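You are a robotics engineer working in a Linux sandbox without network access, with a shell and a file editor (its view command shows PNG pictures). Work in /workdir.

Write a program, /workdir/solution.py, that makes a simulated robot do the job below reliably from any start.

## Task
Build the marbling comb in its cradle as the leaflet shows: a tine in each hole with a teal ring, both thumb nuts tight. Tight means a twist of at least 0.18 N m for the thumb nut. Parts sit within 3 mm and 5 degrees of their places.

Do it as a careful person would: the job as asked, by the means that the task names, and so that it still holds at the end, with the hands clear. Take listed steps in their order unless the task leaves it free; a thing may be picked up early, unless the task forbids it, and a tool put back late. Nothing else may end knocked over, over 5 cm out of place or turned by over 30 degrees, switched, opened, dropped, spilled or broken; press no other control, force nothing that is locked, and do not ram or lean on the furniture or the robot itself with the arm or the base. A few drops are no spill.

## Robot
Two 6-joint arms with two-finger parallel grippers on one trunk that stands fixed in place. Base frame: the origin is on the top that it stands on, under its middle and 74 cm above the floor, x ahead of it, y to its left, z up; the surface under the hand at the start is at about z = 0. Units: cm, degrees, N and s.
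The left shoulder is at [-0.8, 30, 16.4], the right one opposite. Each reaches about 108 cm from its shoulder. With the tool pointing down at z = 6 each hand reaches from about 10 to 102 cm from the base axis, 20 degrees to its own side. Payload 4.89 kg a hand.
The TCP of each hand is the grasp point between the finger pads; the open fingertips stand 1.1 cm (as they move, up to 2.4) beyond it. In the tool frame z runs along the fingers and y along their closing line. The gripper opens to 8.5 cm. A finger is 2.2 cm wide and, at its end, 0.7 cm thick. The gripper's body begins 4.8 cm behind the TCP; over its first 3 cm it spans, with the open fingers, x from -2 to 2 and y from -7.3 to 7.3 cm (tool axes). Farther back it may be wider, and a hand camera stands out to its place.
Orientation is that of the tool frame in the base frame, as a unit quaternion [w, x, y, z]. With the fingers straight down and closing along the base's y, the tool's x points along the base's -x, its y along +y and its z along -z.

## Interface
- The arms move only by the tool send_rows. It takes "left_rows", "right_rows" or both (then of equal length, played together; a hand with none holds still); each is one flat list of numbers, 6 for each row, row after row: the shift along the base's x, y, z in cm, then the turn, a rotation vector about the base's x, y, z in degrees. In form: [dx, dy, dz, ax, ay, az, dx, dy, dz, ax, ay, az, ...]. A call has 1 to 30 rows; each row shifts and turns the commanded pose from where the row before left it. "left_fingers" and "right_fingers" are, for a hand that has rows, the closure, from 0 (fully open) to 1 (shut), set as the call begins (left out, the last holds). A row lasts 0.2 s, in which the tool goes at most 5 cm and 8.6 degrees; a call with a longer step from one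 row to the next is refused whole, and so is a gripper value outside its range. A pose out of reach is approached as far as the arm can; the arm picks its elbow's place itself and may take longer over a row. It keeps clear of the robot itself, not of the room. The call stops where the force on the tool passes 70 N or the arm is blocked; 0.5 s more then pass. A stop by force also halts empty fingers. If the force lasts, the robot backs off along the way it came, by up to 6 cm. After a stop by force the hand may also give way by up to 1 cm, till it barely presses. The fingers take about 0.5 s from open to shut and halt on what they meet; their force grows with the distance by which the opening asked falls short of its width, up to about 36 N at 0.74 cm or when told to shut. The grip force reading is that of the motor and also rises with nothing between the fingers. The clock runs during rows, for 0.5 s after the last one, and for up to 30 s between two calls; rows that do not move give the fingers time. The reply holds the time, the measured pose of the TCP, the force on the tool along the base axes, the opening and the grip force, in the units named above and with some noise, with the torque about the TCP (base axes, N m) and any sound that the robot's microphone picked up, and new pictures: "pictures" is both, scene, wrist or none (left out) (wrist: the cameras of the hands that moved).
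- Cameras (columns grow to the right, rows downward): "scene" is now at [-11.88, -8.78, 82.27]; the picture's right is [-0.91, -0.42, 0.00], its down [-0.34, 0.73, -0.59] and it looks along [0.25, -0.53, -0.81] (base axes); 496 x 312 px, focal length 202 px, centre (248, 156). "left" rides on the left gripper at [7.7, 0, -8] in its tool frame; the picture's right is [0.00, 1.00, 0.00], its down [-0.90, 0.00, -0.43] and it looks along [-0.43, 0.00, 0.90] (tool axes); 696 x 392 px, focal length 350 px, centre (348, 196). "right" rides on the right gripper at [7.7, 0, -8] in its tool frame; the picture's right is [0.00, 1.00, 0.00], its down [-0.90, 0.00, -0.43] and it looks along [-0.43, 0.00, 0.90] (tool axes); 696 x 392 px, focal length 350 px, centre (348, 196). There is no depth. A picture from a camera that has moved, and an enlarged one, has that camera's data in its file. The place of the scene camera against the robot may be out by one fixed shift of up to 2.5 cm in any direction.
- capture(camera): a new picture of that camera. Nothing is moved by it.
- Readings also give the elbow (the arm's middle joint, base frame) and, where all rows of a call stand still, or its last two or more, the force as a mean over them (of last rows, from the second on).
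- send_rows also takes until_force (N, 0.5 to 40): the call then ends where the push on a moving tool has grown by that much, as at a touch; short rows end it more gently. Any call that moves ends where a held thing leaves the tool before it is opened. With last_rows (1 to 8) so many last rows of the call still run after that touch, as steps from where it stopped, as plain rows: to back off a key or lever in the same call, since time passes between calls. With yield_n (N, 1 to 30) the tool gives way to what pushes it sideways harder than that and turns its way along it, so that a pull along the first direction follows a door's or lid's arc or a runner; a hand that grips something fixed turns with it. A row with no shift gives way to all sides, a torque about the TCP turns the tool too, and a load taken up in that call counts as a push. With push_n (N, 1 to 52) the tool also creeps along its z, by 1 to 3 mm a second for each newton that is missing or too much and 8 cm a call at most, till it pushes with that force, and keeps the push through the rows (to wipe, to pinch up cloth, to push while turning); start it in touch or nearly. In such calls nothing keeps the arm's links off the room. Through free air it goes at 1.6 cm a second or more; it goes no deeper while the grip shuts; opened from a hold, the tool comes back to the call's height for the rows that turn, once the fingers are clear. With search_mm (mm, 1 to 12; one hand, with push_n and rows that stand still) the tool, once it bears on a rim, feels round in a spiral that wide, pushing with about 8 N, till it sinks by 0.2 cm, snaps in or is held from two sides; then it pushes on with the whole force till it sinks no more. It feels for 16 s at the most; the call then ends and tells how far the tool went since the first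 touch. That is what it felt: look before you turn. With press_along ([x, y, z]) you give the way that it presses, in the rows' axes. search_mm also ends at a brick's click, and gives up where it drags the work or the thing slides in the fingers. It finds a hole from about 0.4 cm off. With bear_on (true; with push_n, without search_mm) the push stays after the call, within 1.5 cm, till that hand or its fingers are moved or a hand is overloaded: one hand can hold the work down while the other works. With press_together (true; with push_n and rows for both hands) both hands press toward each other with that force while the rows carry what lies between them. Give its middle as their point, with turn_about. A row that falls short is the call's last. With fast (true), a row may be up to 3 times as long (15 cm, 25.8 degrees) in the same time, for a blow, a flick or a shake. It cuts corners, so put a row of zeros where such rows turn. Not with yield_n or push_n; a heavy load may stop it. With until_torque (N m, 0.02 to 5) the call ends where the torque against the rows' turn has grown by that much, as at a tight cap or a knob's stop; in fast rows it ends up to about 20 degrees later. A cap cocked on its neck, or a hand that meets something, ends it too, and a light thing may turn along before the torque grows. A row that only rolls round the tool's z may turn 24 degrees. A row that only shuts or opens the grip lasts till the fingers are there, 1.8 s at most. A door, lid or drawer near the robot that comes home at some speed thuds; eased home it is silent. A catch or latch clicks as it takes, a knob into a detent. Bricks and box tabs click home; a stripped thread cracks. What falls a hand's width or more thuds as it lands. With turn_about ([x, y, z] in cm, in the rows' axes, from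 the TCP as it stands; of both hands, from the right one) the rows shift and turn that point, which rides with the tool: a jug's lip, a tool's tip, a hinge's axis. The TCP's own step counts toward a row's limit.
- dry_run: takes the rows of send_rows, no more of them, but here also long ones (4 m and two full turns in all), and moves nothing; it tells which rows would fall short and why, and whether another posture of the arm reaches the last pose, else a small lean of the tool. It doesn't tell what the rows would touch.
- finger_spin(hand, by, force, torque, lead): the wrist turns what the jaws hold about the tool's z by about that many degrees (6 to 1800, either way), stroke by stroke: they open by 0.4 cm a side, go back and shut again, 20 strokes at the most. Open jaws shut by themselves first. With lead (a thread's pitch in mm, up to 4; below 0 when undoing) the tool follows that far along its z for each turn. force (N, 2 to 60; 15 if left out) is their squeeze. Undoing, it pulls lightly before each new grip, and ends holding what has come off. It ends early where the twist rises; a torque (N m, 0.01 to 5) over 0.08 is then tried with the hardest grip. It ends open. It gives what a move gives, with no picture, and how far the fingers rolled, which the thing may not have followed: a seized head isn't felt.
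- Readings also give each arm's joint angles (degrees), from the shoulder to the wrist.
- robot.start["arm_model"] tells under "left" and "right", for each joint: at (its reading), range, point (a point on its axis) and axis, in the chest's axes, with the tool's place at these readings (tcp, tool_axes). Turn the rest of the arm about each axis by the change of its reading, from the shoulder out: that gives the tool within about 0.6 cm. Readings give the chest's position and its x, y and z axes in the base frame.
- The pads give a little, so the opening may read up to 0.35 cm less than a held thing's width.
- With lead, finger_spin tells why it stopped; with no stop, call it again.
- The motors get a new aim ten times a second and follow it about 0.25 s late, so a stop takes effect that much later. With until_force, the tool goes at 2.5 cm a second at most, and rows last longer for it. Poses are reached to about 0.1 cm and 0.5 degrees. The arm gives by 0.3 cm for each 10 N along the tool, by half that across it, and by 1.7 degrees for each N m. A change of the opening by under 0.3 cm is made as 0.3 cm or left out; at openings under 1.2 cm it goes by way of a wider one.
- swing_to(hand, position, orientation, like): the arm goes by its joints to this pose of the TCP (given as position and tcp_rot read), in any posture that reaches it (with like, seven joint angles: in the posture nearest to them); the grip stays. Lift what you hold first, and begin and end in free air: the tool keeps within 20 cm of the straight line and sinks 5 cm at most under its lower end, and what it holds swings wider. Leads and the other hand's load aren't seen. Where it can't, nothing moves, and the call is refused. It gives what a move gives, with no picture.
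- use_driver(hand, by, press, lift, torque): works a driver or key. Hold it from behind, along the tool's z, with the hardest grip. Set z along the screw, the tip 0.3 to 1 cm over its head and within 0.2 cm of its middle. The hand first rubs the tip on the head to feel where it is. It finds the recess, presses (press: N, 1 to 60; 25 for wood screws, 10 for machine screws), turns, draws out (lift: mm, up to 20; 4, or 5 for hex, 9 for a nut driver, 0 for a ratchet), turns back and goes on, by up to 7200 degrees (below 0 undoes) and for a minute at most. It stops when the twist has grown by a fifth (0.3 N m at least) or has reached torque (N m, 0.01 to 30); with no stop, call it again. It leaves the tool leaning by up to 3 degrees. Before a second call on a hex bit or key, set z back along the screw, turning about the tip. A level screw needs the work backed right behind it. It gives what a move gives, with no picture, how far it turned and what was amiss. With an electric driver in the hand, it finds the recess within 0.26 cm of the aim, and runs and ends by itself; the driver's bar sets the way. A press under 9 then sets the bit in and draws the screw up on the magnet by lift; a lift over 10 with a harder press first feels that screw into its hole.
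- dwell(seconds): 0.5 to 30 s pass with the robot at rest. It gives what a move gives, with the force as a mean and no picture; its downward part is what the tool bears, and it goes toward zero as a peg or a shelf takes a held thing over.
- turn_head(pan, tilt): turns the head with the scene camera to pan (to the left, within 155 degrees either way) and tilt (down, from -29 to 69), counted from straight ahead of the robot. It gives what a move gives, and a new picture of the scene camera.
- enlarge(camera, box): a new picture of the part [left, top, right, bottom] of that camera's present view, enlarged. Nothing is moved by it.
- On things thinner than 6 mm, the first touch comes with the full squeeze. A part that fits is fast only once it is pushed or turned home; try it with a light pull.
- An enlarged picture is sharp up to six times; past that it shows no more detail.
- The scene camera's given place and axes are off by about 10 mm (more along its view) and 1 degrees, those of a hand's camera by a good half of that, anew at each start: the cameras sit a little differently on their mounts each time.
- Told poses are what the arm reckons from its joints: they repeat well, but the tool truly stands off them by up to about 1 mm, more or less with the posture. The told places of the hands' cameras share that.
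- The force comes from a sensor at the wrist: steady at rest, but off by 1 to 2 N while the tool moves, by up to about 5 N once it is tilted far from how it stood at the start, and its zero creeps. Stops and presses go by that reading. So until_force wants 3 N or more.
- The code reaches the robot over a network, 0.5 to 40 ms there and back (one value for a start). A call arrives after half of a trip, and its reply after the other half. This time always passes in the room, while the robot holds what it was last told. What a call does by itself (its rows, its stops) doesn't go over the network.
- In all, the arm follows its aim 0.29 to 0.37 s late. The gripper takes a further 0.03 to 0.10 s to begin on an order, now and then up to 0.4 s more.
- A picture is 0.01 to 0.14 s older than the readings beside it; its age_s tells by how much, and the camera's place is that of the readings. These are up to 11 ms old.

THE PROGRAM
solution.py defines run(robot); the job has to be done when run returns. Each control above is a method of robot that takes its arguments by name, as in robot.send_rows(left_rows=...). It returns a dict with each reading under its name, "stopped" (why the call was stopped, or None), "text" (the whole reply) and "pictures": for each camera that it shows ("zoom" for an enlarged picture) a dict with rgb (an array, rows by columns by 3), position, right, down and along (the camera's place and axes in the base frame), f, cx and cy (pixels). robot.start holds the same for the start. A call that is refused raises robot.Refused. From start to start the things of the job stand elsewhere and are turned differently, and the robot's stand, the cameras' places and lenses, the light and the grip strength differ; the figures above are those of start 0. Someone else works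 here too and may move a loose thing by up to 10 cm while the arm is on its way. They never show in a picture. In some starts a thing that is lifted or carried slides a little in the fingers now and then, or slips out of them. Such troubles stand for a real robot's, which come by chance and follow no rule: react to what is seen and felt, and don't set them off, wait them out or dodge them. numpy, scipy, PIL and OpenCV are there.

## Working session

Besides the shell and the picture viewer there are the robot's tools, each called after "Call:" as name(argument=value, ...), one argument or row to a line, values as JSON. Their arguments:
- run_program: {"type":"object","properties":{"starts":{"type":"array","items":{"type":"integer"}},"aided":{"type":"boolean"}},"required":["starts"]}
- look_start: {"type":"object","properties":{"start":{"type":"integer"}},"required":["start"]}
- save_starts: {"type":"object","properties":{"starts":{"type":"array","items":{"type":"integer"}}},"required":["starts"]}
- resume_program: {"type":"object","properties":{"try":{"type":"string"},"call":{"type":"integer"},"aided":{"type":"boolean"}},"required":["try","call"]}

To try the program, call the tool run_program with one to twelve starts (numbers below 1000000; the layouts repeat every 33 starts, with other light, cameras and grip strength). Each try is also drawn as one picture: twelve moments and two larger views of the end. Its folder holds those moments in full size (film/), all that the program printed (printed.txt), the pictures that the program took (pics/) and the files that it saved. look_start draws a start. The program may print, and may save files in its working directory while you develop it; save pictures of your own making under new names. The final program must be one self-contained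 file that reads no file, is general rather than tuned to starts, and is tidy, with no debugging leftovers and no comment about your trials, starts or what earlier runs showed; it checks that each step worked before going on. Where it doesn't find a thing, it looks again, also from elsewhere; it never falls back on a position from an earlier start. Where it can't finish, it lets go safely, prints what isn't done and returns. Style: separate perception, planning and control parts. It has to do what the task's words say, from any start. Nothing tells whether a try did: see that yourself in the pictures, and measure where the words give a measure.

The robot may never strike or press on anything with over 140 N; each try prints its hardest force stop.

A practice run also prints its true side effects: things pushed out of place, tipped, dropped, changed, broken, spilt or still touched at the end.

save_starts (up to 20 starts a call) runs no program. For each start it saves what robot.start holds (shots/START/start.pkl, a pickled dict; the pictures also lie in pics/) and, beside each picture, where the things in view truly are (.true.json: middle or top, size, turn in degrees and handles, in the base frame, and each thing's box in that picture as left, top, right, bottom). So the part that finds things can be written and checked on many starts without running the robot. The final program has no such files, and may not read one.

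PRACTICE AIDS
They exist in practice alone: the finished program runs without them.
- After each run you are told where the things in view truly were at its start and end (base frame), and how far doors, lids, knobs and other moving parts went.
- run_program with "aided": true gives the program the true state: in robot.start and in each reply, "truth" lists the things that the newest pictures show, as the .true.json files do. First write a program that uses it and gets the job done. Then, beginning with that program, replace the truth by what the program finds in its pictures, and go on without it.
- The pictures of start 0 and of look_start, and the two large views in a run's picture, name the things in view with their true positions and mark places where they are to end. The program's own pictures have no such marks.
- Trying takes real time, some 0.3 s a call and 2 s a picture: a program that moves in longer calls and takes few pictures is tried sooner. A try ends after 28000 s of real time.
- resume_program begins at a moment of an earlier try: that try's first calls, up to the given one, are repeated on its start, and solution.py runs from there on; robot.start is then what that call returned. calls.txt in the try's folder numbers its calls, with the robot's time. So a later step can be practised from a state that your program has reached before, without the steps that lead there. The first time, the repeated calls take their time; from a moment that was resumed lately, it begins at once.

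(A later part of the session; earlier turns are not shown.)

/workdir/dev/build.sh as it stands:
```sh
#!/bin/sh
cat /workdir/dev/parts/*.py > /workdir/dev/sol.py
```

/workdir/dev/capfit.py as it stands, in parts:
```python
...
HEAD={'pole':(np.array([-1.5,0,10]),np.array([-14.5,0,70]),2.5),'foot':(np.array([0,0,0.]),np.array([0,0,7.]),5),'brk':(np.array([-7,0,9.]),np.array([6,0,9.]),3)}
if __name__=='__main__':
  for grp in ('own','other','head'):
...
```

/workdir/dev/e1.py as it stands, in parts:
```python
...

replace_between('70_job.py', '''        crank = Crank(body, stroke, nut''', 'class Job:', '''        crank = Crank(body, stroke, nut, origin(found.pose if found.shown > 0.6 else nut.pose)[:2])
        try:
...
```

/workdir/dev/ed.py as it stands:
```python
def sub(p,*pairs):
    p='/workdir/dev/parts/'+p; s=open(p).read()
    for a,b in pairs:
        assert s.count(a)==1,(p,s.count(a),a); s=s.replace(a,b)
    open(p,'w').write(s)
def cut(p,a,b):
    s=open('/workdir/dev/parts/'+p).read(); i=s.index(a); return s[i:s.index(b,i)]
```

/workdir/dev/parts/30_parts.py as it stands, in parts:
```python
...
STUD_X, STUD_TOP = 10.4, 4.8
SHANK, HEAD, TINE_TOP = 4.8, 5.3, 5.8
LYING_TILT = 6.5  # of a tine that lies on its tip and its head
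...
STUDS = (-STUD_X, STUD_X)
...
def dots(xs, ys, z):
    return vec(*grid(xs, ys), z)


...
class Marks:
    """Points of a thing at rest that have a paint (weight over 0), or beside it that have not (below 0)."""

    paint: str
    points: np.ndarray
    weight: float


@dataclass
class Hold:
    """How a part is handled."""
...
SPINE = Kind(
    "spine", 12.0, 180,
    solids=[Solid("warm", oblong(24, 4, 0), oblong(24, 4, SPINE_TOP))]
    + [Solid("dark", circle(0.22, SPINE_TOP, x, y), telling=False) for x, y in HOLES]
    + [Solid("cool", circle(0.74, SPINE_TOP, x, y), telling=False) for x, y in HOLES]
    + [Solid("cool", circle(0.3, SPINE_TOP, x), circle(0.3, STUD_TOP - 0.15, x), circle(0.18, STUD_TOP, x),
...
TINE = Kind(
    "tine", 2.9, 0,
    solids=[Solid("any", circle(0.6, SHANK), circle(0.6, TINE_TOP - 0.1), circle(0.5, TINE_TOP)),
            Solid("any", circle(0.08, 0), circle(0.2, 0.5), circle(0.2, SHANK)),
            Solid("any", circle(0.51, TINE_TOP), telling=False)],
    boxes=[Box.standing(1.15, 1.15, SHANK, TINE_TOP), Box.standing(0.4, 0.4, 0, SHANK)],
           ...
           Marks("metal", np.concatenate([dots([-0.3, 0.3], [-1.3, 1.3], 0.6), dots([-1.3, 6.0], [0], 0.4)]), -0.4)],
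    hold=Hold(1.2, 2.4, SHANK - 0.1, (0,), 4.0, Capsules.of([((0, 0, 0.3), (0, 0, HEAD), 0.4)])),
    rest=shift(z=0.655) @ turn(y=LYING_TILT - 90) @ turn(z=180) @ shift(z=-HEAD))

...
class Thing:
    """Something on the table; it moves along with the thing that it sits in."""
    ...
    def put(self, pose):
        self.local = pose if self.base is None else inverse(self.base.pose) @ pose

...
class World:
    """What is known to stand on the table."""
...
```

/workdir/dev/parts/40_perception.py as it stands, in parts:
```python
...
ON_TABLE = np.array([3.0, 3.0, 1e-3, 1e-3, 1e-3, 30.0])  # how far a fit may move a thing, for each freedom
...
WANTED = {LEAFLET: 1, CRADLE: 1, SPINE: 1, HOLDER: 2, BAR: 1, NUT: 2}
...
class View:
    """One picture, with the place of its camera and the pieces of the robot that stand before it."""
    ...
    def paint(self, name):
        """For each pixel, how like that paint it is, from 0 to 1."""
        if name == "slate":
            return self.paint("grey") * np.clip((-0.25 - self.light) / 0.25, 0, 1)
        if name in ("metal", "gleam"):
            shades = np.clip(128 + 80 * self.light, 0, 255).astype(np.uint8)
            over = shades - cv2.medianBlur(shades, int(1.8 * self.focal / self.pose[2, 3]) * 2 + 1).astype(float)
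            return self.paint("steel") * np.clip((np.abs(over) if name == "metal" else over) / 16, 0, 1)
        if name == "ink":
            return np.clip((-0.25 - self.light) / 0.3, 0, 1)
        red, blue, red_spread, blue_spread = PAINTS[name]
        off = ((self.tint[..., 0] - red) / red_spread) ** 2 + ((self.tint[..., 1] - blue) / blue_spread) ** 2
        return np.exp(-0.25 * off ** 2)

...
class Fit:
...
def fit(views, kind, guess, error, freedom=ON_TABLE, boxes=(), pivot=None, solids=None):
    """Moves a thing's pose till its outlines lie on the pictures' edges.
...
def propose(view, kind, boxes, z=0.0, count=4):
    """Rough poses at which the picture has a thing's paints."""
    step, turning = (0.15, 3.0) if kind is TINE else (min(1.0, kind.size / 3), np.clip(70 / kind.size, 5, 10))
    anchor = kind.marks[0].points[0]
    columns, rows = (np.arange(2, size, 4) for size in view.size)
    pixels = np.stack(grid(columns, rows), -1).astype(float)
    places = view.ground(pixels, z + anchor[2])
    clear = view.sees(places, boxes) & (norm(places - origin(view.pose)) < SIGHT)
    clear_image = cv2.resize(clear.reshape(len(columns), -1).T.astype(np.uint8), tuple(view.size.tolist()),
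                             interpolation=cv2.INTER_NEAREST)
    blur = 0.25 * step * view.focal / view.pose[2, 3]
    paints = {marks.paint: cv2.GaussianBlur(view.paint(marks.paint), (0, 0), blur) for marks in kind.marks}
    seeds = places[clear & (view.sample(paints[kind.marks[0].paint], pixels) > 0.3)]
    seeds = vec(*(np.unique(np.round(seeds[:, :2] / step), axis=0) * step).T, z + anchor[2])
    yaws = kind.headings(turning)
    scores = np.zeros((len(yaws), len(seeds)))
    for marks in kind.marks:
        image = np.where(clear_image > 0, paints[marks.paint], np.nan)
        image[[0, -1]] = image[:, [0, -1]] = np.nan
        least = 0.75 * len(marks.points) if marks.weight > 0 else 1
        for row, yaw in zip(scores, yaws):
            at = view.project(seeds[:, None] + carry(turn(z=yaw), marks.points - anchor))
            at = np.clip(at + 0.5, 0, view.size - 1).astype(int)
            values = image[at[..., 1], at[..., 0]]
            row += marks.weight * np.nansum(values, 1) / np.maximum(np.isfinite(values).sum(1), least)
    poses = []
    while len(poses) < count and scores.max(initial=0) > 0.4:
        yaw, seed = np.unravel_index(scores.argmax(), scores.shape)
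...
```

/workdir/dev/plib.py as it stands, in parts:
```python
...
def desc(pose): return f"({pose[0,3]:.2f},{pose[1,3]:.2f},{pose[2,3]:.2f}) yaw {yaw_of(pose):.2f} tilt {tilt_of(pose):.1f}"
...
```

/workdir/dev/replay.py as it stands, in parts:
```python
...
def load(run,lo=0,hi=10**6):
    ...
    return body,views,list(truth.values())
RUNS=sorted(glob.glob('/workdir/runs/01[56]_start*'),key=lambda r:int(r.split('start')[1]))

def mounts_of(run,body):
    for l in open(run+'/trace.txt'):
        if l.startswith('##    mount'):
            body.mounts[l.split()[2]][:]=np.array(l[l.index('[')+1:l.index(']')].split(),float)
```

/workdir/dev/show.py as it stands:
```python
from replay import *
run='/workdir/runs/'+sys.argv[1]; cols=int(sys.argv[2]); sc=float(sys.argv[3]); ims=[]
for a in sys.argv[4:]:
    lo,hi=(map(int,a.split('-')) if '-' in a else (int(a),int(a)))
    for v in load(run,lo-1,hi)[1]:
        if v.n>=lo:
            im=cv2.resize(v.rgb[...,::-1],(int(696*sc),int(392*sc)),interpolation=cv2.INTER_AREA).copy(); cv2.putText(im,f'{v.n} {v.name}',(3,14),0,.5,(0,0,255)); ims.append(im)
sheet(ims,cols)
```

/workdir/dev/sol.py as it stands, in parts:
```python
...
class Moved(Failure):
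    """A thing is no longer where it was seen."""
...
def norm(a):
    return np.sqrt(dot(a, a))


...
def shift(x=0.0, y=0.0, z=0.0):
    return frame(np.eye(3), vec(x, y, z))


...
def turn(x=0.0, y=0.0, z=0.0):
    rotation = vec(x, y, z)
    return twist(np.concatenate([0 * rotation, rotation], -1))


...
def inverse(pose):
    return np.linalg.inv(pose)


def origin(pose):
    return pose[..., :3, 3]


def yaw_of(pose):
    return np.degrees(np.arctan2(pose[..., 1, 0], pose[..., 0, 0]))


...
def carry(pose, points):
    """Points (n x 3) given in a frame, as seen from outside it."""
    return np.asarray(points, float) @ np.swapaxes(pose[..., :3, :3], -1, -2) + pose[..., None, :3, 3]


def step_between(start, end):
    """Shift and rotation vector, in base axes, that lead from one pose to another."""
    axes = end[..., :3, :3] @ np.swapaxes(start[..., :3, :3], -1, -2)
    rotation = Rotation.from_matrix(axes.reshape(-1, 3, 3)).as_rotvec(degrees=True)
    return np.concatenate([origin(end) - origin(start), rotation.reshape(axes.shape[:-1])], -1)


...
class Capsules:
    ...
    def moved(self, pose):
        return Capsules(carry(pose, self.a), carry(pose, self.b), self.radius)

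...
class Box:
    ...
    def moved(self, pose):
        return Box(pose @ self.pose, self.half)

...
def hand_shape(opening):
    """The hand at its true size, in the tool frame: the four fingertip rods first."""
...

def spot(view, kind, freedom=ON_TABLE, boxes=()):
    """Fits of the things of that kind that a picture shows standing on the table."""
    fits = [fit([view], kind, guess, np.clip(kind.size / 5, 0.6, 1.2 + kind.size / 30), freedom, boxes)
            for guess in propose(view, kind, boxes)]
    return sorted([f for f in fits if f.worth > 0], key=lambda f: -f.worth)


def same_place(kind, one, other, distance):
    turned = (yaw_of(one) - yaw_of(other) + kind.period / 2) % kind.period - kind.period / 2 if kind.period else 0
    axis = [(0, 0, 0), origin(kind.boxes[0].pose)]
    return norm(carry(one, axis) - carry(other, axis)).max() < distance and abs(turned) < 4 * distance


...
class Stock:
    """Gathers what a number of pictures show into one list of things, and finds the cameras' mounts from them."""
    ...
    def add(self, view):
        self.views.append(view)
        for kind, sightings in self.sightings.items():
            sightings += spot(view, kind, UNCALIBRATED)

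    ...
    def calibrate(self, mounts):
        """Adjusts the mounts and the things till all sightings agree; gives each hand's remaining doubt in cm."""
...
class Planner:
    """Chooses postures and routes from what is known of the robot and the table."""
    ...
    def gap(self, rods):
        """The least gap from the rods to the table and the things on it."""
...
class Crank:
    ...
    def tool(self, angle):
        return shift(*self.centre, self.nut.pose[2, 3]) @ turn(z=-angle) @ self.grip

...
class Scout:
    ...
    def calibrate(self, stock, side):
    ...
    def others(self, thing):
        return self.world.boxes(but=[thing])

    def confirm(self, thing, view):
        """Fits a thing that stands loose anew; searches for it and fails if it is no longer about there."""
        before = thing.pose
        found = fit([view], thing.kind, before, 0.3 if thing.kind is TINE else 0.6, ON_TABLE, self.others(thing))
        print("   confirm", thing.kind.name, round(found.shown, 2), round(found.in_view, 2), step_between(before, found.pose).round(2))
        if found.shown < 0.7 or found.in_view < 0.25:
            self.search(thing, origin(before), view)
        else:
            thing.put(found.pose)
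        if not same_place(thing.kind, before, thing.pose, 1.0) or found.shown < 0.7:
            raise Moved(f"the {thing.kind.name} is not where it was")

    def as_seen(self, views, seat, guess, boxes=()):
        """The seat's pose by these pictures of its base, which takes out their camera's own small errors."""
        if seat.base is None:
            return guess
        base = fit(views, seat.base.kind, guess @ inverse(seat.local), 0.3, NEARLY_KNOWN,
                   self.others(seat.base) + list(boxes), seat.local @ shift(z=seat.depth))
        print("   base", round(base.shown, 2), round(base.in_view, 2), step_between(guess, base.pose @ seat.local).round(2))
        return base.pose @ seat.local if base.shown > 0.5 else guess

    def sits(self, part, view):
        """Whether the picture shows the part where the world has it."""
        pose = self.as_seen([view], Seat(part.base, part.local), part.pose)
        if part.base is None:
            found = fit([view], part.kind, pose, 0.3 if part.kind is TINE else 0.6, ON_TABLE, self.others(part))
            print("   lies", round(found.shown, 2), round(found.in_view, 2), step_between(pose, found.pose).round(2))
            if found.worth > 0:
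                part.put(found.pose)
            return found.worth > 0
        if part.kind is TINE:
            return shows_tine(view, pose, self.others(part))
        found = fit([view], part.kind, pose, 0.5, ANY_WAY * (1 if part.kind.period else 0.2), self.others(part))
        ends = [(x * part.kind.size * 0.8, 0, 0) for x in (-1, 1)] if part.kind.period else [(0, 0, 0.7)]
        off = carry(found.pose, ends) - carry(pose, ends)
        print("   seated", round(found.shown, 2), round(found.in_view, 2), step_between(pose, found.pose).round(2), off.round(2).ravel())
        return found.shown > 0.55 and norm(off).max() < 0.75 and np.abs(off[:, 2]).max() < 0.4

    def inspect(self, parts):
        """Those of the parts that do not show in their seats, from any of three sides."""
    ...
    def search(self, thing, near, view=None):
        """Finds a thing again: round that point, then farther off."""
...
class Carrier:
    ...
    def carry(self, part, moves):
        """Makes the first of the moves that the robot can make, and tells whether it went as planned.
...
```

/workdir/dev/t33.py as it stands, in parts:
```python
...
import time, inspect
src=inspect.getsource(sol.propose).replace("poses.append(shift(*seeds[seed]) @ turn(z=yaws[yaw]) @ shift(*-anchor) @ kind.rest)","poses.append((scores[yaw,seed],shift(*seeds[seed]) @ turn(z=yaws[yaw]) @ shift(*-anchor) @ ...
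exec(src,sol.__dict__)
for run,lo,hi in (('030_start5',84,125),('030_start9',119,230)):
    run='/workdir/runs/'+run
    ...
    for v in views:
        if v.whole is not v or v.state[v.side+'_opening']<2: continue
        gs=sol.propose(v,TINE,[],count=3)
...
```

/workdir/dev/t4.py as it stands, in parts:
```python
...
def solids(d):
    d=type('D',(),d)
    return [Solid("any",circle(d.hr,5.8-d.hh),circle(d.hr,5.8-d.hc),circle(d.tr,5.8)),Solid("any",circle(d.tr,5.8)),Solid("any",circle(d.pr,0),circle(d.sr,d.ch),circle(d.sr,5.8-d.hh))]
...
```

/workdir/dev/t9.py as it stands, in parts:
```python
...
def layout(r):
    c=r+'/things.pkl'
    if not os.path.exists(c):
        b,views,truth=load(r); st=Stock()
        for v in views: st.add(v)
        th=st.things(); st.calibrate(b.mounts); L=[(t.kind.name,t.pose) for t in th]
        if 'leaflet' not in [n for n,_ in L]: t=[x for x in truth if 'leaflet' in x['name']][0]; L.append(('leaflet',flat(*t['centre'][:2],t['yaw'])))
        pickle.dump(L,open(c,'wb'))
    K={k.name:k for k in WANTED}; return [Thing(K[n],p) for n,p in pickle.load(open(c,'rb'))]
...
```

```bash
cd /workdir/dev; grep -n "gleam" parts/*.py | cut -c1-170; cat > t34.py <<'E'
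from replay import *
import time, inspect
src=inspect.getsource(sol.propose).replace("poses.append(shift(*seeds[seed]) @ turn(z=yaws[yaw]) @ shift(*-anchor) @ kind.rest)","poses.append((scores[yaw,seed],shift(*seeds[seed]) @ turn(z=yaws[yaw]) @ shift(*-anchor) @ kind.rest))")
def things(r,hi):
    c=r+'/things.pkl'
    if not os.path.exists(c):
        b,views,truth=load(r,0,hi); st=Stock()
        for v in views: st.add(v)
        th=st.things(); st.calibrate(b.mounts); pickle.dump([(t.kind.name,t.pose) for t in th],open(c,'wb'))
    K={k.name:k for k in WANTED}; return [Thing(K[n],p) for n,p in pickle.load(open(c,'rb'))]
TR={'5':[(30.3,-34.25)],'9':[(32.68,-21.6),(27.8,-26.1),(34.05,-41.9)]}
data=[]
for run,s,lo,hi in (('030_start5',24,84,125),('030_start9',36,119,230)):
    key=run[-1]; run='/workdir/runs/'+run
    th=things(run,s); boxes=[b for t in th for b in t.boxes()]
    body,views,_=load(run,lo,hi); mounts_of(run,body)
    data+=[(key,v,boxes) for v in views if v.whole is v and v.state[v.side+'_opening']>2]
exec(src,sol.__dict__)
H=lambda p:carry(p,[(0,0,HEAD)])[0]
def evaluate(verbose=False):
    T,F=[],[]
    for key,v,boxes in data:
        for s,g in sol.propose(v,TINE,boxes,count=4):
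            d=min(norm(H(g)[:2]-np.array(t)) for t in TR[key])
            (T if d<0.8 else F).append((round(float(s),2),key,v.n,round(float(d),2),H(g)[:2].round(1).tolist()))
    T.sort(); F.sort(reverse=True)
    print('true',len(T),[t[0] for t in T]); print('  off',[t[3] for t in T]); print('false',F[:8])
if __name__=='__main__': evaluate()
E
python3 t34.py
```

```text
parts/30_parts.py:131:    marks=[Marks("gleam", dots([0, -0.25, 0.25], [0, -0.25, 0.25], 0.9), 0.5),
parts/40_perception.py:75:        if name in ("metal", "gleam"):
true 25 [0.55, 0.55, 0.55, 0.65, 0.72, 0.73, 0.73, 0.74, 0.74, 0.75, 0.76, 0.79, 0.79, 0.79, 0.79, 0.8, 0.81, 0.81, 0.82, 0.82, 0.82, 0.82, 0.84, 0.86, 0.86]
  off [0.62, 0.48, 0.33, 0.23, 0.36, 0.16, 0.25, 0.13, 0.15, 0.34, 0.23, 0.25, 0.18, 0.18, 0.25, 0.32, 0.25, 0.05, 0.05, 0.18, 0.25, 0.29, 0.1, 0.05, 0.05]
false [(1.0, '9', 227, 17.84, [14.0, -37.4]), (0.92, '9', 227, 13.24, [15.3, -30.4]), (0.89, '9', 163, 67.37, [-2.0, -98.8]), (0.86, '9', 195, 90.42, [-23.6, -111.6]), (0.85, '9', 163, 72.72, [-6.4, -102.3]), (0.82, '9', 195, 73.08, [-9.0, -101.0]), (0.82, '9', 193, 101.49, [-31.6, -119.2]), (0.82, '9', 130, 50.91, [-18.3, -47.7])]
```

```bash
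cd /workdir/dev; cat > t35.py <<'E'
from t34 import *
import sys
old=View.paint
def paint(self,name):
    if name=='clutter':
        return np.maximum(old(self,'metal')*W, 1-old(self,'grey')*np.clip((A-np.abs(self.light))/0.2,0,1))
    return old(self,name)
sol.View.paint=paint
for W,A,side in ((1,0.6,0.9),(1,0.5,0.9),(1,0.6,1.1),(0.7,0.5,1.1)):
    TINE.marks[2:]=[Marks('clutter',dots([1.5,2.5,3.5,4.5],[-side,side],0.1),-0.6),
       Marks('clutter',np.concatenate([dots([-0.3,0.3],[-1.5,1.5],0.3),dots([-1.7,6.2],[-.5,0,.5],0.1)]),-0.6)]
    print(W,A,side); evaluate()
E
python3 t35.py
```

```text
1 0.6 0.9
true 30 [0.49, 0.5, 0.55, 0.55, 0.55, 0.55, 0.55, 0.56, 0.66, 0.73, 0.76, 0.77, 0.77, 0.77, 0.78, 0.78, 0.79, 0.8, 0.8, 0.8, 0.8, 0.81, 0.81, 0.81, 0.81, 0.82, 0.83, 0.84, 0.85, 0.87]
  off [0.62, 0.55, 0.48, 0.33, 0.62, 0.48, 0.3, 0.62, 0.23, 0.25, 0.1, 0.05, 0.13, 0.16, 0.15, 0.34, 0.3, 0.25, 0.18, 0.23, 0.16, 0.18, 0.18, 0.1, 0.18, 0.25, 0.05, 0.29, 0.18, 0.05]
false [(0.97, '9', 227, 17.92, [14.1, -37.6]), (0.79, '5', 93, 7.14, [31.0, -27.2]), (0.69, '9', 133, 46.67, [-6.4, -65.1]), (0.68, '9', 229, 39.51, [-6.3, -6.1]), (0.65, '5', 87, 8.21, [35.8, -28.2]), (0.64, '9', 229, 18.96, [15.2, -40.4]), (0.64, '9', 227, 21.82, [12.6, -45.9]), (0.64, '9', 220, 7.13, [31.6, -32.1])]
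1 0.5 0.9
true 30 [0.49, 0.5, 0.55, 0.55, 0.55, 0.55, 0.55, 0.56, 0.66, 0.73, 0.76, 0.77, 0.77, 0.77, 0.78, 0.78, 0.79, 0.8, 0.8, 0.8, 0.8, 0.81, 0.81, 0.81, 0.81, 0.82, 0.83, 0.84, 0.85, 0.87]
  off [0.62, 0.55, 0.48, 0.33, 0.62, 0.48, 0.3, 0.62, 0.23, 0.25, 0.1, 0.05, 0.13, 0.16, 0.15, 0.34, 0.3, 0.25, 0.18, 0.23, 0.16, 0.18, 0.18, 0.1, 0.18, 0.25, 0.05, 0.29, 0.18, 0.05]
false [(0.97, '9', 227, 17.92, [14.1, -37.6]), (0.79, '5', 93, 7.14, [31.0, -27.2]), (0.69, '9', 133, 46.67, [-6.4, -65.1]), (0.68, '9', 229, 39.51, [-6.3, -6.1]), (0.65, '5', 87, 8.21, [35.8, -28.2]), (0.64, '9', 229, 18.96, [15.2, -40.4]), (0.64, '9', 227, 21.82, [12.6, -45.9]), (0.64, '9', 220, 7.13, [31.6, -32.1])]
1 0.6 1.1
true 30 [0.56, 0.56, 0.59, 0.6, 0.61, 0.62, 0.63, 0.64, 0.67, 0.76, 0.77, 0.78, 0.78, 0.79, 0.79, 0.79, 0.79, 0.8, 0.8, 0.81, 0.82, 0.83, 0.83, 0.84, 0.84, 0.84, 0.85, 0.86, 0.88, 0.89]
  off [0.62, 0.55, 0.48, 0.48, 0.32, 0.62, 0.62, 0.3, 0.23, 0.25, 0.1, 0.25, 0.36, 0.16, 0.18, 0.05, 0.25, 0.29, 0.29, 0.34, 0.13, 0.05, 0.1, 0.18, 0.25, 0.15, 0.05, 0.18, 0.05, 0.23]
false [(1.0, '9', 229, 19.23, [14.8, -40.8]), (0.97, '9', 227, 17.92, [14.1, -37.6]), (0.78, '5', 93, 7.14, [31.0, -27.2]), (0.73, '5', 84, 15.58, [15.9, -40.2]), (0.71, '9', 229, 39.23, [-6.1, -6.4]), (0.71, '9', 188, 16.49, [15.6, -37.2]), (0.69, '9', 133, 46.67, [-6.4, -65.1]), (0.67, '5', 124, 33.69, [17.7, -3.0])]
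0.7 0.5 1.1
true 30 [0.63, 0.64, 0.67, 0.67, 0.68, 0.69, 0.7, 0.7, 0.71, 0.79, 0.8, 0.81, 0.82, 0.83, 0.83, 0.84, 0.84, 0.85, 0.85, 0.86, 0.86, 0.86, 0.87, 0.87, 0.87, 0.88, 0.88, 0.89, 0.9, 0.91]
  off [0.62, 0.55, 0.48, 0.48, 0.33, 0.62, 0.62, 0.23, 0.3, 0.25, 0.1, 0.25, 0.05, 0.18, 0.18, 0.34, 0.36, 0.29, 0.25, 0.1, 0.13, 0.29, 0.05, 0.18, 0.25, 0.05, 0.15, 0.18, 0.05, 0.23]
false [(1.0, '9', 229, 19.23, [14.8, -40.8]), (0.97, '9', 227, 17.92, [14.1, -37.6]), (0.79, '5', 93, 7.14, [31.0, -27.2]), (0.79, '5', 84, 15.58, [15.9, -40.2]), (0.74, '9', 229, 39.23, [-6.1, -6.4]), (0.72, '9', 227, 21.82, [12.6, -45.9]), (0.72, '9', 133, 46.67, [-6.4, -65.1]), (0.71, '9', 227, 14.29, [14.7, -31.8])]
```

```bash
cd /workdir/dev; python3 - <<'E'
import sys; sys.path.insert(0,'.')
from ed import *
old=cut('30_parts.py','    marks=[Marks("gleam"','    hold=Hold(1.2, 2.4')
sub('30_parts.py',(old,'''    marks=[Marks("gleam", dots([0, -0.3, 0.4], [0, -0.25, 0.25], 1.2), 0.5),
           Marks("metal", np.linspace((1.0, 0, 0.55), (4.8, 0, 0.15), 9), 0.5),
           Marks("clutter", dots([1.5, 2.5, 3.5, 4.5], [-1.0, 1.0], 0.1), -0.6, 0.6),
           Marks("clutter", np.concatenate([dots([-0.3, 0.3], [-1.5, 1.5], 0.3), dots([-1.7, 6.2], [-0.5, 0, 0.5], 0.1)]),
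                 -0.6, 0.4)],
'''),
('''    rest=shift(z=0.655) @ turn(y=LYING_TILT - 90) @ turn(z=180) @ shift(z=-HEAD))''',
 '''    rest=shift(z=0.655) @ turn(y=LYING_TILT - 90) @ turn(z=180) @ shift(z=-HEAD), chance=0.58)'''),
('''    points: np.ndarray
    weight: float
''','''    points: np.ndarray
    weight: float
    unseen: float = np.nan  # what a point that is out of sight counts for, if it counts
'''))
sub('40_perception.py',
('''        if name == "ink":
''','''        if name == "clutter":
            return np.maximum(0.8 * self.paint("metal"), 1 - self.paint("grey") * np.clip(3 - 5 * np.abs(self.light), 0, 1))
        if name == "ink":
'''),
('''    """Rough poses at which the picture has a thing's paints."""''','''    """Rough poses at which the picture has a thing's paints, each with its score."""'''),
('''        image = np.where(clear_image > 0, paints[marks.paint], np.nan)
        image[[0, -1]] = image[:, [0, -1]] = np.nan
''','''        image = np.where(clear_image > 0, paints[marks.paint], marks.unseen)
        image[[0, -1]] = image[:, [0, -1]] = marks.unseen
'''),
('''        poses.append(shift(*seeds[seed]) @ turn(z=yaws[yaw]) @ shift(*-anchor) @ kind.rest)''',
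 '''        poses.append((shift(*seeds[seed]) @ turn(z=yaws[yaw]) @ shift(*-anchor) @ kind.rest, scores[yaw, seed]))'''),
('''def spot(view, kind, freedom=ON_TABLE, boxes=()):
    """Fits of the things of that kind that a picture shows standing on the table."""
    fits = [fit([view], kind, guess, np.clip(kind.size / 5, 0.6, 1.2 + kind.size / 30), freedom, boxes)
            for guess in propose(view, kind, boxes)]
    return sorted([f for f in fits if f.worth > 0], key=lambda f: -f.worth)
''','''def fit_lying_tine(view, guess, score, boxes):
    """A shank mirrors the room and has no steady outline, so the paints vouch for it and only the head is fitted."""
    head = fit([view], TINE, guess, 0.25, ON_TABLE * [0.1, 0.1, 1, 1, 1, 0.01], boxes, solids=TINE.solids[:1])
    return Fit(TINE, head.pose if head.shown > 0.7 else guess, score, 1.0, head.traces)


def spot(view, kind, freedom=ON_TABLE, boxes=()):
    """Fits of the things of that kind that a picture shows standing on the table."""
    error = np.clip(kind.size / 5, 0.6, 1.2 + kind.size / 30)
    fits = [fit_lying_tine(view, guess, score, boxes) if kind is TINE else fit([view], kind, guess, error, freedom, boxes)
            for guess, score in propose(view, kind, boxes)]
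    return sorted([f for f in fits if f.worth > 0], key=lambda f: -f.worth)


def refit(view, kind, pose, boxes):
    """A loose thing's pose, if the picture shows it about where that pose puts it."""
    if kind is TINE:
        return next((f.pose for f in spot(view, kind, boxes=boxes) if same_place(kind, f.pose, pose, 1.5)), None)
    found = fit([view], kind, pose, 0.6, ON_TABLE, boxes)
    print("   refit", kind.name, round(found.shown, 2), round(found.in_view, 2), step_between(pose, found.pose).round(2))
    return found.pose if found.shown >= 0.7 and found.in_view >= 0.25 else None
'''))
old=cut('70_job.py','        before = thing.pose\n        found = fit([view], thing.kind','    def as_seen')
sub('70_job.py',(old,'''        before, found = thing.pose, refit(view, thing.kind, thing.pose, self.others(thing))
        if found is None:
            self.search(thing, origin(before), view)
        else:
            thing.put(found)
        if found is None or not same_place(thing.kind, before, found, 1.0):
            raise Moved(f"the {thing.kind.name} is not where it was")

'''))
old=cut('70_job.py','            found = fit([view], part.kind, pose, 0.3 if part.kind is TINE','        if part.kind is TINE:\n            return shows_tine')
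sub('70_job.py',(old,'''            found = refit(view, part.kind, pose, self.others(part))
            print("   lies", found is not None and step_between(pose, found).round(2))
            part.put(pose if found is None else found)
            return found is not None
'''))
E
sh build.sh; grep -n "propose(" sol.py
cat > t36.py <<'E'
from replay import *
def things(r):
    K={k.name:k for k in WANTED}; return [Thing(K[n],p) for n,p in pickle.load(open(r+'/things.pkl','rb'))]
TR={'5':[(30.3,-34.25)],'9':[(32.68,-21.6),(27.8,-26.1),(34.05,-41.9)]}
H=lambda p:carry(p,[(0,0,HEAD)])[0]
for run,lo,hi in (('030_start5',84,300),('030_start9',119,470)):
    key=run[-1]; run='/workdir/runs/'+run
    boxes=[b for t in things(run) for b in t.boxes()]
    body,views,_=load(run,lo,hi); mounts_of(run,body); F=[]
    for v in views:
        if v.whole is not v or v.state[v.side+'_opening']<2: continue
        fs=spot(v,TINE,boxes=boxes); o=[]
        for f in fs:
            d=[norm(H(f.pose)[:2]-np.array(t)) for t in TR[key]]
            if min(d)<0.8: o.append(f'#{np.argmin(d)} {f.shown:.2f} off {min(d):.2f} yaw {yaw_of(f.pose):.0f}')
            else: F.append((round(float(f.shown),2),v.n,H(f.pose)[:2].round(1).tolist()))
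        near=min(norm(origin(v.tool)[:2]-np.array(t)) for t in TR[key])
        if o or near<9: print(key,v.n,f'z{v.tool[2,3]:.0f} near {near:.0f}',' | '.join(o))
    print('false',sorted(F,reverse=True)[:10])
E
python3 t36.py; grep -n -A12 "carry tine.* 0.1\] \[" ../runs/030_start5/trace.txt ../runs/030_start9/trace.txt | grep capture | cut -d- -f3- | tr '\n' ' '
```

```text
856:def propose(view, kind, boxes, z=0.0, count=4):
892:            for guess in propose(view, kind, boxes)]
243 314.4 capture 247 316.1 capture 249 317.8 capture 256 326.9 capture 347 457.3 capture 349 459.0 capture 356 467.8 capture 380 498.7 capture 382 500.4 capture 389 509.2 capture 411 542.5 capture 413 544.3 capture 416 548.2 capture 419 551.2 capture 423 555.1 capture 425 556.9 capture 429 563.1 capture Traceback (most recent call last):
  File "<stdin>", line 18, in <module>
  File "/workdir/dev/ed.py", line 4, in sub
    assert s.count(a)==1,(p,s.count(a),a); s=s.replace(a,b)
           ^^^^^^^^^^^^^
AssertionError: ('/workdir/dev/parts/40_perception.py', 0, 'def spot(view, kind, freedom=ON_TABLE, boxes=()):\n    """Fits of the things of that kind that a picture shows standing on the table."""\n    fits = [fit([view], kind, guess, np.clip(kind.size / 5, 0.6, 1.2 + kind.size / 30), freedom, boxes)\n            for guess in propose(view, kind, boxes)]\n    return sorted([f for f in fits if f.worth > 0], key=lambda f: -f.worth)\n')
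Traceback (most recent call last):
  File "/workdir/dev/t36.py", line 12, in <module>
    fs=spot(v,TINE,boxes=boxes); o=[]
  File "/workdir/dev/sol.py", line 892, in spot
    for guess in propose(view, kind, boxes)]
                 ~~~~~~~^^^^^^^^^^^^^^^^^^^
  File "/workdir/dev/sol.py", line 867, in propose
    paints = {marks.paint: cv2.GaussianBlur(view.paint(marks.paint), (0, 0), blur) for marks in kind.marks}
                                            ~~~~~~~~~~^^^^^^^^^^^^^
  File "/workdir/dev/sol.py", line 694, in paint
    red, blue, red_spread, blue_spread = PAINTS[name]
                                         ~~~~~~^^^^^^
KeyError: 'clutter'
```

```bash
cd /workdir/dev; grep -n -A8 "^def spot" parts/40_perception.py | cat -A | cut -c1-160 | head -14; grep -n "unseen\|clutter" parts/*.py | cut -c1-150; grep -n "refit" parts/*.py | head
```

```text
parts/30_parts.py:57:    unseen: float = np.nan  # what a point that is out of sight counts for, if it counts
parts/30_parts.py:134:           Marks("clutter", dots([1.5, 2.5, 3.5, 4.5], [-1.0, 1.0], 0.1), -0.6, 0.6),
parts/30_parts.py:135:           Marks("clutter", np.concatenate([dots([-0.3, 0.3], [-1.5, 1.5], 0.3), dots([-1.7, 6.2], [-0.5, 0, 0.5], 0.1)]),
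```

```bash
cd /workdir/dev; wc -l parts/*; grep -n "def spot" parts/*.py sol.py; sed -n '/^def spot/,/^def same_place/p' parts/*.py
```

```text
   203 parts/10_geometry.py
   139 parts/20_robot.py
   271 parts/30_parts.py
   275 parts/40_perception.py
    94 parts/45_stock.py
    42 parts/46_checks.py
   382 parts/50_planning.py
   212 parts/60_control.py
   555 parts/70_job.py
  2173 total
parts/45_stock.py:1:def spot(view, kind, freedom=ON_TABLE, boxes=()):
sol.py:889:def spot(view, kind, freedom=ON_TABLE, boxes=()):
def spot(view, kind, freedom=ON_TABLE, boxes=()):
    """Fits of the things of that kind that a picture shows standing on the table."""
    fits = [fit([view], kind, guess, np.clip(kind.size / 5, 0.6, 1.2 + kind.size / 30), freedom, boxes)
            for guess in propose(view, kind, boxes)]
    return sorted([f for f in fits if f.worth > 0], key=lambda f: -f.worth)


def same_place(kind, one, other, distance):
```

```bash
cd /workdir/dev; python3 - <<'E'
import sys; sys.path.insert(0,'.')
from ed import *
sub('40_perception.py',
('''        if name == "ink":
''','''        if name == "clutter":
            return np.maximum(0.8 * self.paint("metal"), 1 - self.paint("grey") * np.clip(3 - 5 * np.abs(self.light), 0, 1))
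        if name == "ink":
'''),
('''    """Rough poses at which the picture has a thing's paints."""''','''    """Rough poses at which the picture has a thing's paints, each with its score."""'''),
('''        image = np.where(clear_image > 0, paints[marks.paint], np.nan)
        image[[0, -1]] = image[:, [0, -1]] = np.nan
''','''        image = np.where(clear_image > 0, paints[marks.paint], marks.unseen)
        image[[0, -1]] = image[:, [0, -1]] = marks.unseen
'''),
('''        poses.append(shift(*seeds[seed]) @ turn(z=yaws[yaw]) @ shift(*-anchor) @ kind.rest)''',
 '''        poses.append((shift(*seeds[seed]) @ turn(z=yaws[yaw]) @ shift(*-anchor) @ kind.rest, scores[yaw, seed]))'''))
sub('45_stock.py',
('''def spot(view, kind, freedom=ON_TABLE, boxes=()):
    """Fits of the things of that kind that a picture shows standing on the table."""
    fits = [fit([view], kind, guess, np.clip(kind.size / 5, 0.6, 1.2 + kind.size / 30), freedom, boxes)
            for guess in propose(view, kind, boxes)]
    return sorted([f for f in fits if f.worth > 0], key=lambda f: -f.worth)
''','''def fit_lying_tine(view, guess, score, boxes):
    """A shank mirrors the room and has no steady outline, so the paints vouch for it and only the head is fitted."""
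    head = fit([view], TINE, guess, 0.25, ON_TABLE * [0.1, 0.1, 1, 1, 1, 0.01], boxes, solids=TINE.solids[:1])
    return Fit(TINE, head.pose if head.shown > 0.7 else guess, score, 1.0, head.traces)


def spot(view, kind, freedom=ON_TABLE, boxes=()):
    """Fits of the things of that kind that a picture shows standing on the table."""
    error = np.clip(kind.size / 5, 0.6, 1.2 + kind.size / 30)
    fits = [fit_lying_tine(view, guess, score, boxes) if kind is TINE else fit([view], kind, guess, error, freedom, boxes)
            for guess, score in propose(view, kind, boxes)]
    return sorted([f for f in fits if f.worth > 0], key=lambda f: -f.worth)


def refit(view, kind, pose, boxes):
    """A loose thing's pose, if the picture shows it about where that pose puts it."""
    if kind is TINE:
        return next((f.pose for f in spot(view, kind, boxes=boxes) if same_place(kind, f.pose, pose, 1.5)), None)
    found = fit([view], kind, pose, 0.6, ON_TABLE, boxes)
    print("   refit", kind.name, round(found.shown, 2), round(found.in_view, 2), step_between(pose, found.pose).round(2))
    return found.pose if found.shown >= 0.7 and found.in_view >= 0.25 else None
'''))
old=cut('70_job.py','        before = thing.pose\n        found = fit([view], thing.kind','    def as_seen')
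sub('70_job.py',(old,'''        before, found = thing.pose, refit(view, thing.kind, thing.pose, self.others(thing))
        if found is None:
            self.search(thing, origin(before), view)
        else:
            thing.put(found)
        if found is None or not same_place(thing.kind, before, found, 1.0):
            raise Moved(f"the {thing.kind.name} is not where it was")

'''))
old=cut('70_job.py','            found = fit([view], part.kind, pose, 0.3 if part.kind is TINE','        if part.kind is TINE:\n            return shows_tine')
sub('70_job.py',(old,'''            found = refit(view, part.kind, pose, self.others(part))
            print("   lies", found is not None and step_between(pose, found).round(2))
            part.put(pose if found is None else found)
            return found is not None
'''))
E
sh build.sh; python3 t36.py
```

```text
5 84 z9 near 8 #0 0.87 off 0.17 yaw 57
5 87 z14 near 4 #0 0.87 off 0.04 yaw 57
5 90 z25 near 8 #0 0.78 off 0.39 yaw 57
5 93 z25 near 9 #0 0.85 off 0.25 yaw 60
5 96 z25 near 9 #0 0.89 off 0.04 yaw 57
5 99 z25 near 9 #0 0.82 off 0.05 yaw 54
5 102 z25 near 11 #0 0.88 off 0.11 yaw 60
5 105 z25 near 11 #0 0.75 off 0.08 yaw 60
5 108 z25 near 11 #0 0.81 off 0.07 yaw 60
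5 111 z25 near 11 #0 0.84 off 0.06 yaw 63
5 114 z25 near 11 #0 0.84 off 0.08 yaw 63
5 117 z25 near 11 #0 0.75 off 0.28 yaw 57
5 124 z11 near 10 #0 0.80 off 0.32 yaw 60
5 126 z8 near 11 #0 0.70 off 0.07 yaw 63
5 133 z10 near 11 #0 0.82 off 0.12 yaw 60
5 136 z15 near 6 
5 138 z10 near 11 #0 0.89 off 0.07 yaw 60
5 145 z16 near 10 #0 0.89 off 0.16 yaw 60
5 148 z19 near 10 #0 0.86 off 0.16 yaw 60
5 179 z18 near 11 #0 0.86 off 0.07 yaw 57
5 207 z18 near 9 #0 0.82 off 0.06 yaw 60
5 243 z8 near 8 #0 0.79 off 0.09 yaw 57
5 247 z8 near 8 #0 0.77 off 0.04 yaw 57
5 249 z6 near 5 #0 0.77 off 0.12 yaw 57
false [(0.73, 271, [38.8, -84.3]), (0.7, 133, [18.9, 2.4]), (0.65, 84, [16.2, -39.2]), (0.65, 84, [15.9, -42.8]), (0.64, 124, [18.6, 2.1]), (0.63, 238, [7.8, -21.8]), (0.62, 124, [8.7, -21.2]), (0.61, 278, [25.8, -85.5]), (0.61, 179, [7.2, -21.9]), (0.6, 96, [7.4, -21.2])]
9 119 z9 near 8 #0 0.81 off 0.02 yaw -54
9 122 z14 near 3 #0 0.87 off 0.03 yaw -57
9 127 z23 near 16 #0 0.86 off 0.02 yaw -57
9 130 z23 near 15 #0 0.79 off 0.23 yaw -54
9 136 z23 near 25 #0 0.58 off 0.10 yaw -51
9 188 z9 near 6 #1 0.80 off 0.05 yaw 90
9 220 z8 near 8 #2 0.87 off 0.01 yaw 90
9 227 z11 near 11 #1 0.77 off 0.03 yaw 93
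9 229 z8 near 12 #1 0.65 off 0.05 yaw 90
9 239 z14 near 8 #2 0.62 off 0.10 yaw 87
9 243 z10 near 14 #2 0.88 off 0.18 yaw 87
9 250 z16 near 13 #2 0.79 off 0.05 yaw 87
9 253 z19 near 14 #2 0.77 off 0.12 yaw 87 | #0 0.74 off 0.20 yaw -51
9 256 z20 near 14 #0 0.80 off 0.08 yaw -54 | #2 0.61 off 0.50 yaw 90
9 261 z17 near 15 #1 0.81 off 0.04 yaw 87 | #0 0.79 off 0.08 yaw -54
9 263 z13 near 15 #1 0.75 off 0.05 yaw 90 | #0 0.74 off 0.15 yaw -51
9 287 z18 near 12 #1 0.76 off 0.06 yaw 87 | #2 0.64 off 0.30 yaw 93
9 314 z18 near 11 #1 0.82 off 0.05 yaw 87
9 342 z18 near 12 #2 0.80 off 0.09 yaw 87
9 347 z8 near 8 #2 0.82 off 0.10 yaw 90
9 349 z6 near 5 #2 0.86 off 0.10 yaw 90
9 380 z8 near 6 #1 0.80 off 0.04 yaw 90
9 382 z6 near 5 #1 0.76 off 0.05 yaw 87
9 411 z8 near 8 #0 0.81 off 0.06 yaw -51
9 413 z6 near 5 #0 0.88 off 0.04 yaw -54
9 416 z25 near 4 #0 0.78 off 0.12 yaw -57
9 419 z26 near 2 #0 0.82 off 0.39 yaw -57
9 423 z8 near 8 #0 0.81 off 0.05 yaw -54
9 425 z6 near 5 #0 0.86 off 0.03 yaw -54
9 446 z17 near 7 
9 466 z20 near 9 
false [(0.65, 220, [16.2, -40.5]), (0.64, 161, [4.0, -71.8]), (0.64, 130, [60.4, -30.2]), (0.62, 163, [3.3, -78.8]), (0.62, 163, [1.8, -71.4]), (0.62, 161, [6.0, -77.8]), (0.61, 470, [-3.3, -79.4]), (0.61, 195, [2.2, -74.2]), (0.61, 193, [4.4, -73.8]), (0.61, 130, [14.6, -53.1])]
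```

```bash
cd /workdir/dev; cat > t37.py <<'E'
from replay import *
run='/workdir/runs/030_start5'
K={k.name:k for k in WANTED}; th=[Thing(K[n],p) for n,p in pickle.load(open(run+'/things.pkl','rb'))]
sp=[t for t in th if t.kind is SPINE][0]; print(desc(sp.pose))
body,views,_=load(run,61,61); T=views[0].tool.copy()
for p in ([30.53,-33.05,3.56],[30.64,-32.84,3.45],[30.43,-33.14,3.14],[30.4,-32.97,3.04],[30.5,-33,2.83]):
    T[:3,3]=p
    studs=carry(sp.pose,[(x,0,STUD_TOP) for x in STUDS]); 
    w=World(); w.things=th; pl=Planner(None,w)
    H=hand_shape(1.2).moved(T)
    print(p,studs.round(1).tolist(),carry(inverse(T),studs).round(2).tolist(),[round(float(pl.gap(H[k:k+1])),2) for k in range(len(H.radius))])
E
python3 t37.py; python3 show.py 030_start5 2 1 51 61
```

```text
(26.34,-23.30,0.00) yaw 170.23 tilt 0.0
[30.53, -33.05, 3.56] [[36.6, -25.1, 4.8], [16.1, -21.5, 4.8]] [[-5.4, -1.18, -8.46], [-0.61, 18.27, -2.88]] [1.26, 2.38, 1.25, 2.37, 1.62, 2.61, 2.58, 3.28, 3.19, 1.12, 6.0]
[30.64, -32.84, 3.45] [[36.6, -25.1, 4.8], [16.1, -21.5, 4.8]] [[-5.16, -1.2, -8.34], [-0.38, 18.26, -2.77]] [1.15, 2.27, 1.14, 2.26, 1.47, 2.5, 2.47, 3.13, 2.95, 0.93, 6.0]
[30.43, -33.14, 3.14] [[36.6, -25.1, 4.8], [16.1, -21.5, 4.8]] [[-5.16, -1.23, -8.82], [-0.37, 18.23, -3.24]] [0.84, 1.96, 0.83, 1.95, 1.29, 2.19, 2.16, 2.98, 3.02, 0.81, 6.0]
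[30.4, -32.97, 3.04] [[36.6, -25.1, 4.8], [16.1, -21.5, 4.8]] [[-5.0, -1.34, -8.78], [-0.21, 18.12, -3.21]] [0.74, 1.86, 0.73, 1.85, 1.21, 2.09, 2.06, 2.91, 2.85, 0.69, 6.0]
[30.5, -33, 2.83] [[36.6, -25.1, 4.8], [16.1, -21.5, 4.8]] [[-4.82, -1.24, -8.9], [-0.03, 18.22, -3.32]] [0.53, 1.65, 0.52, 1.64, 0.98, 1.88, 1.85, 2.68, 2.7, 0.48, 6.0]
```

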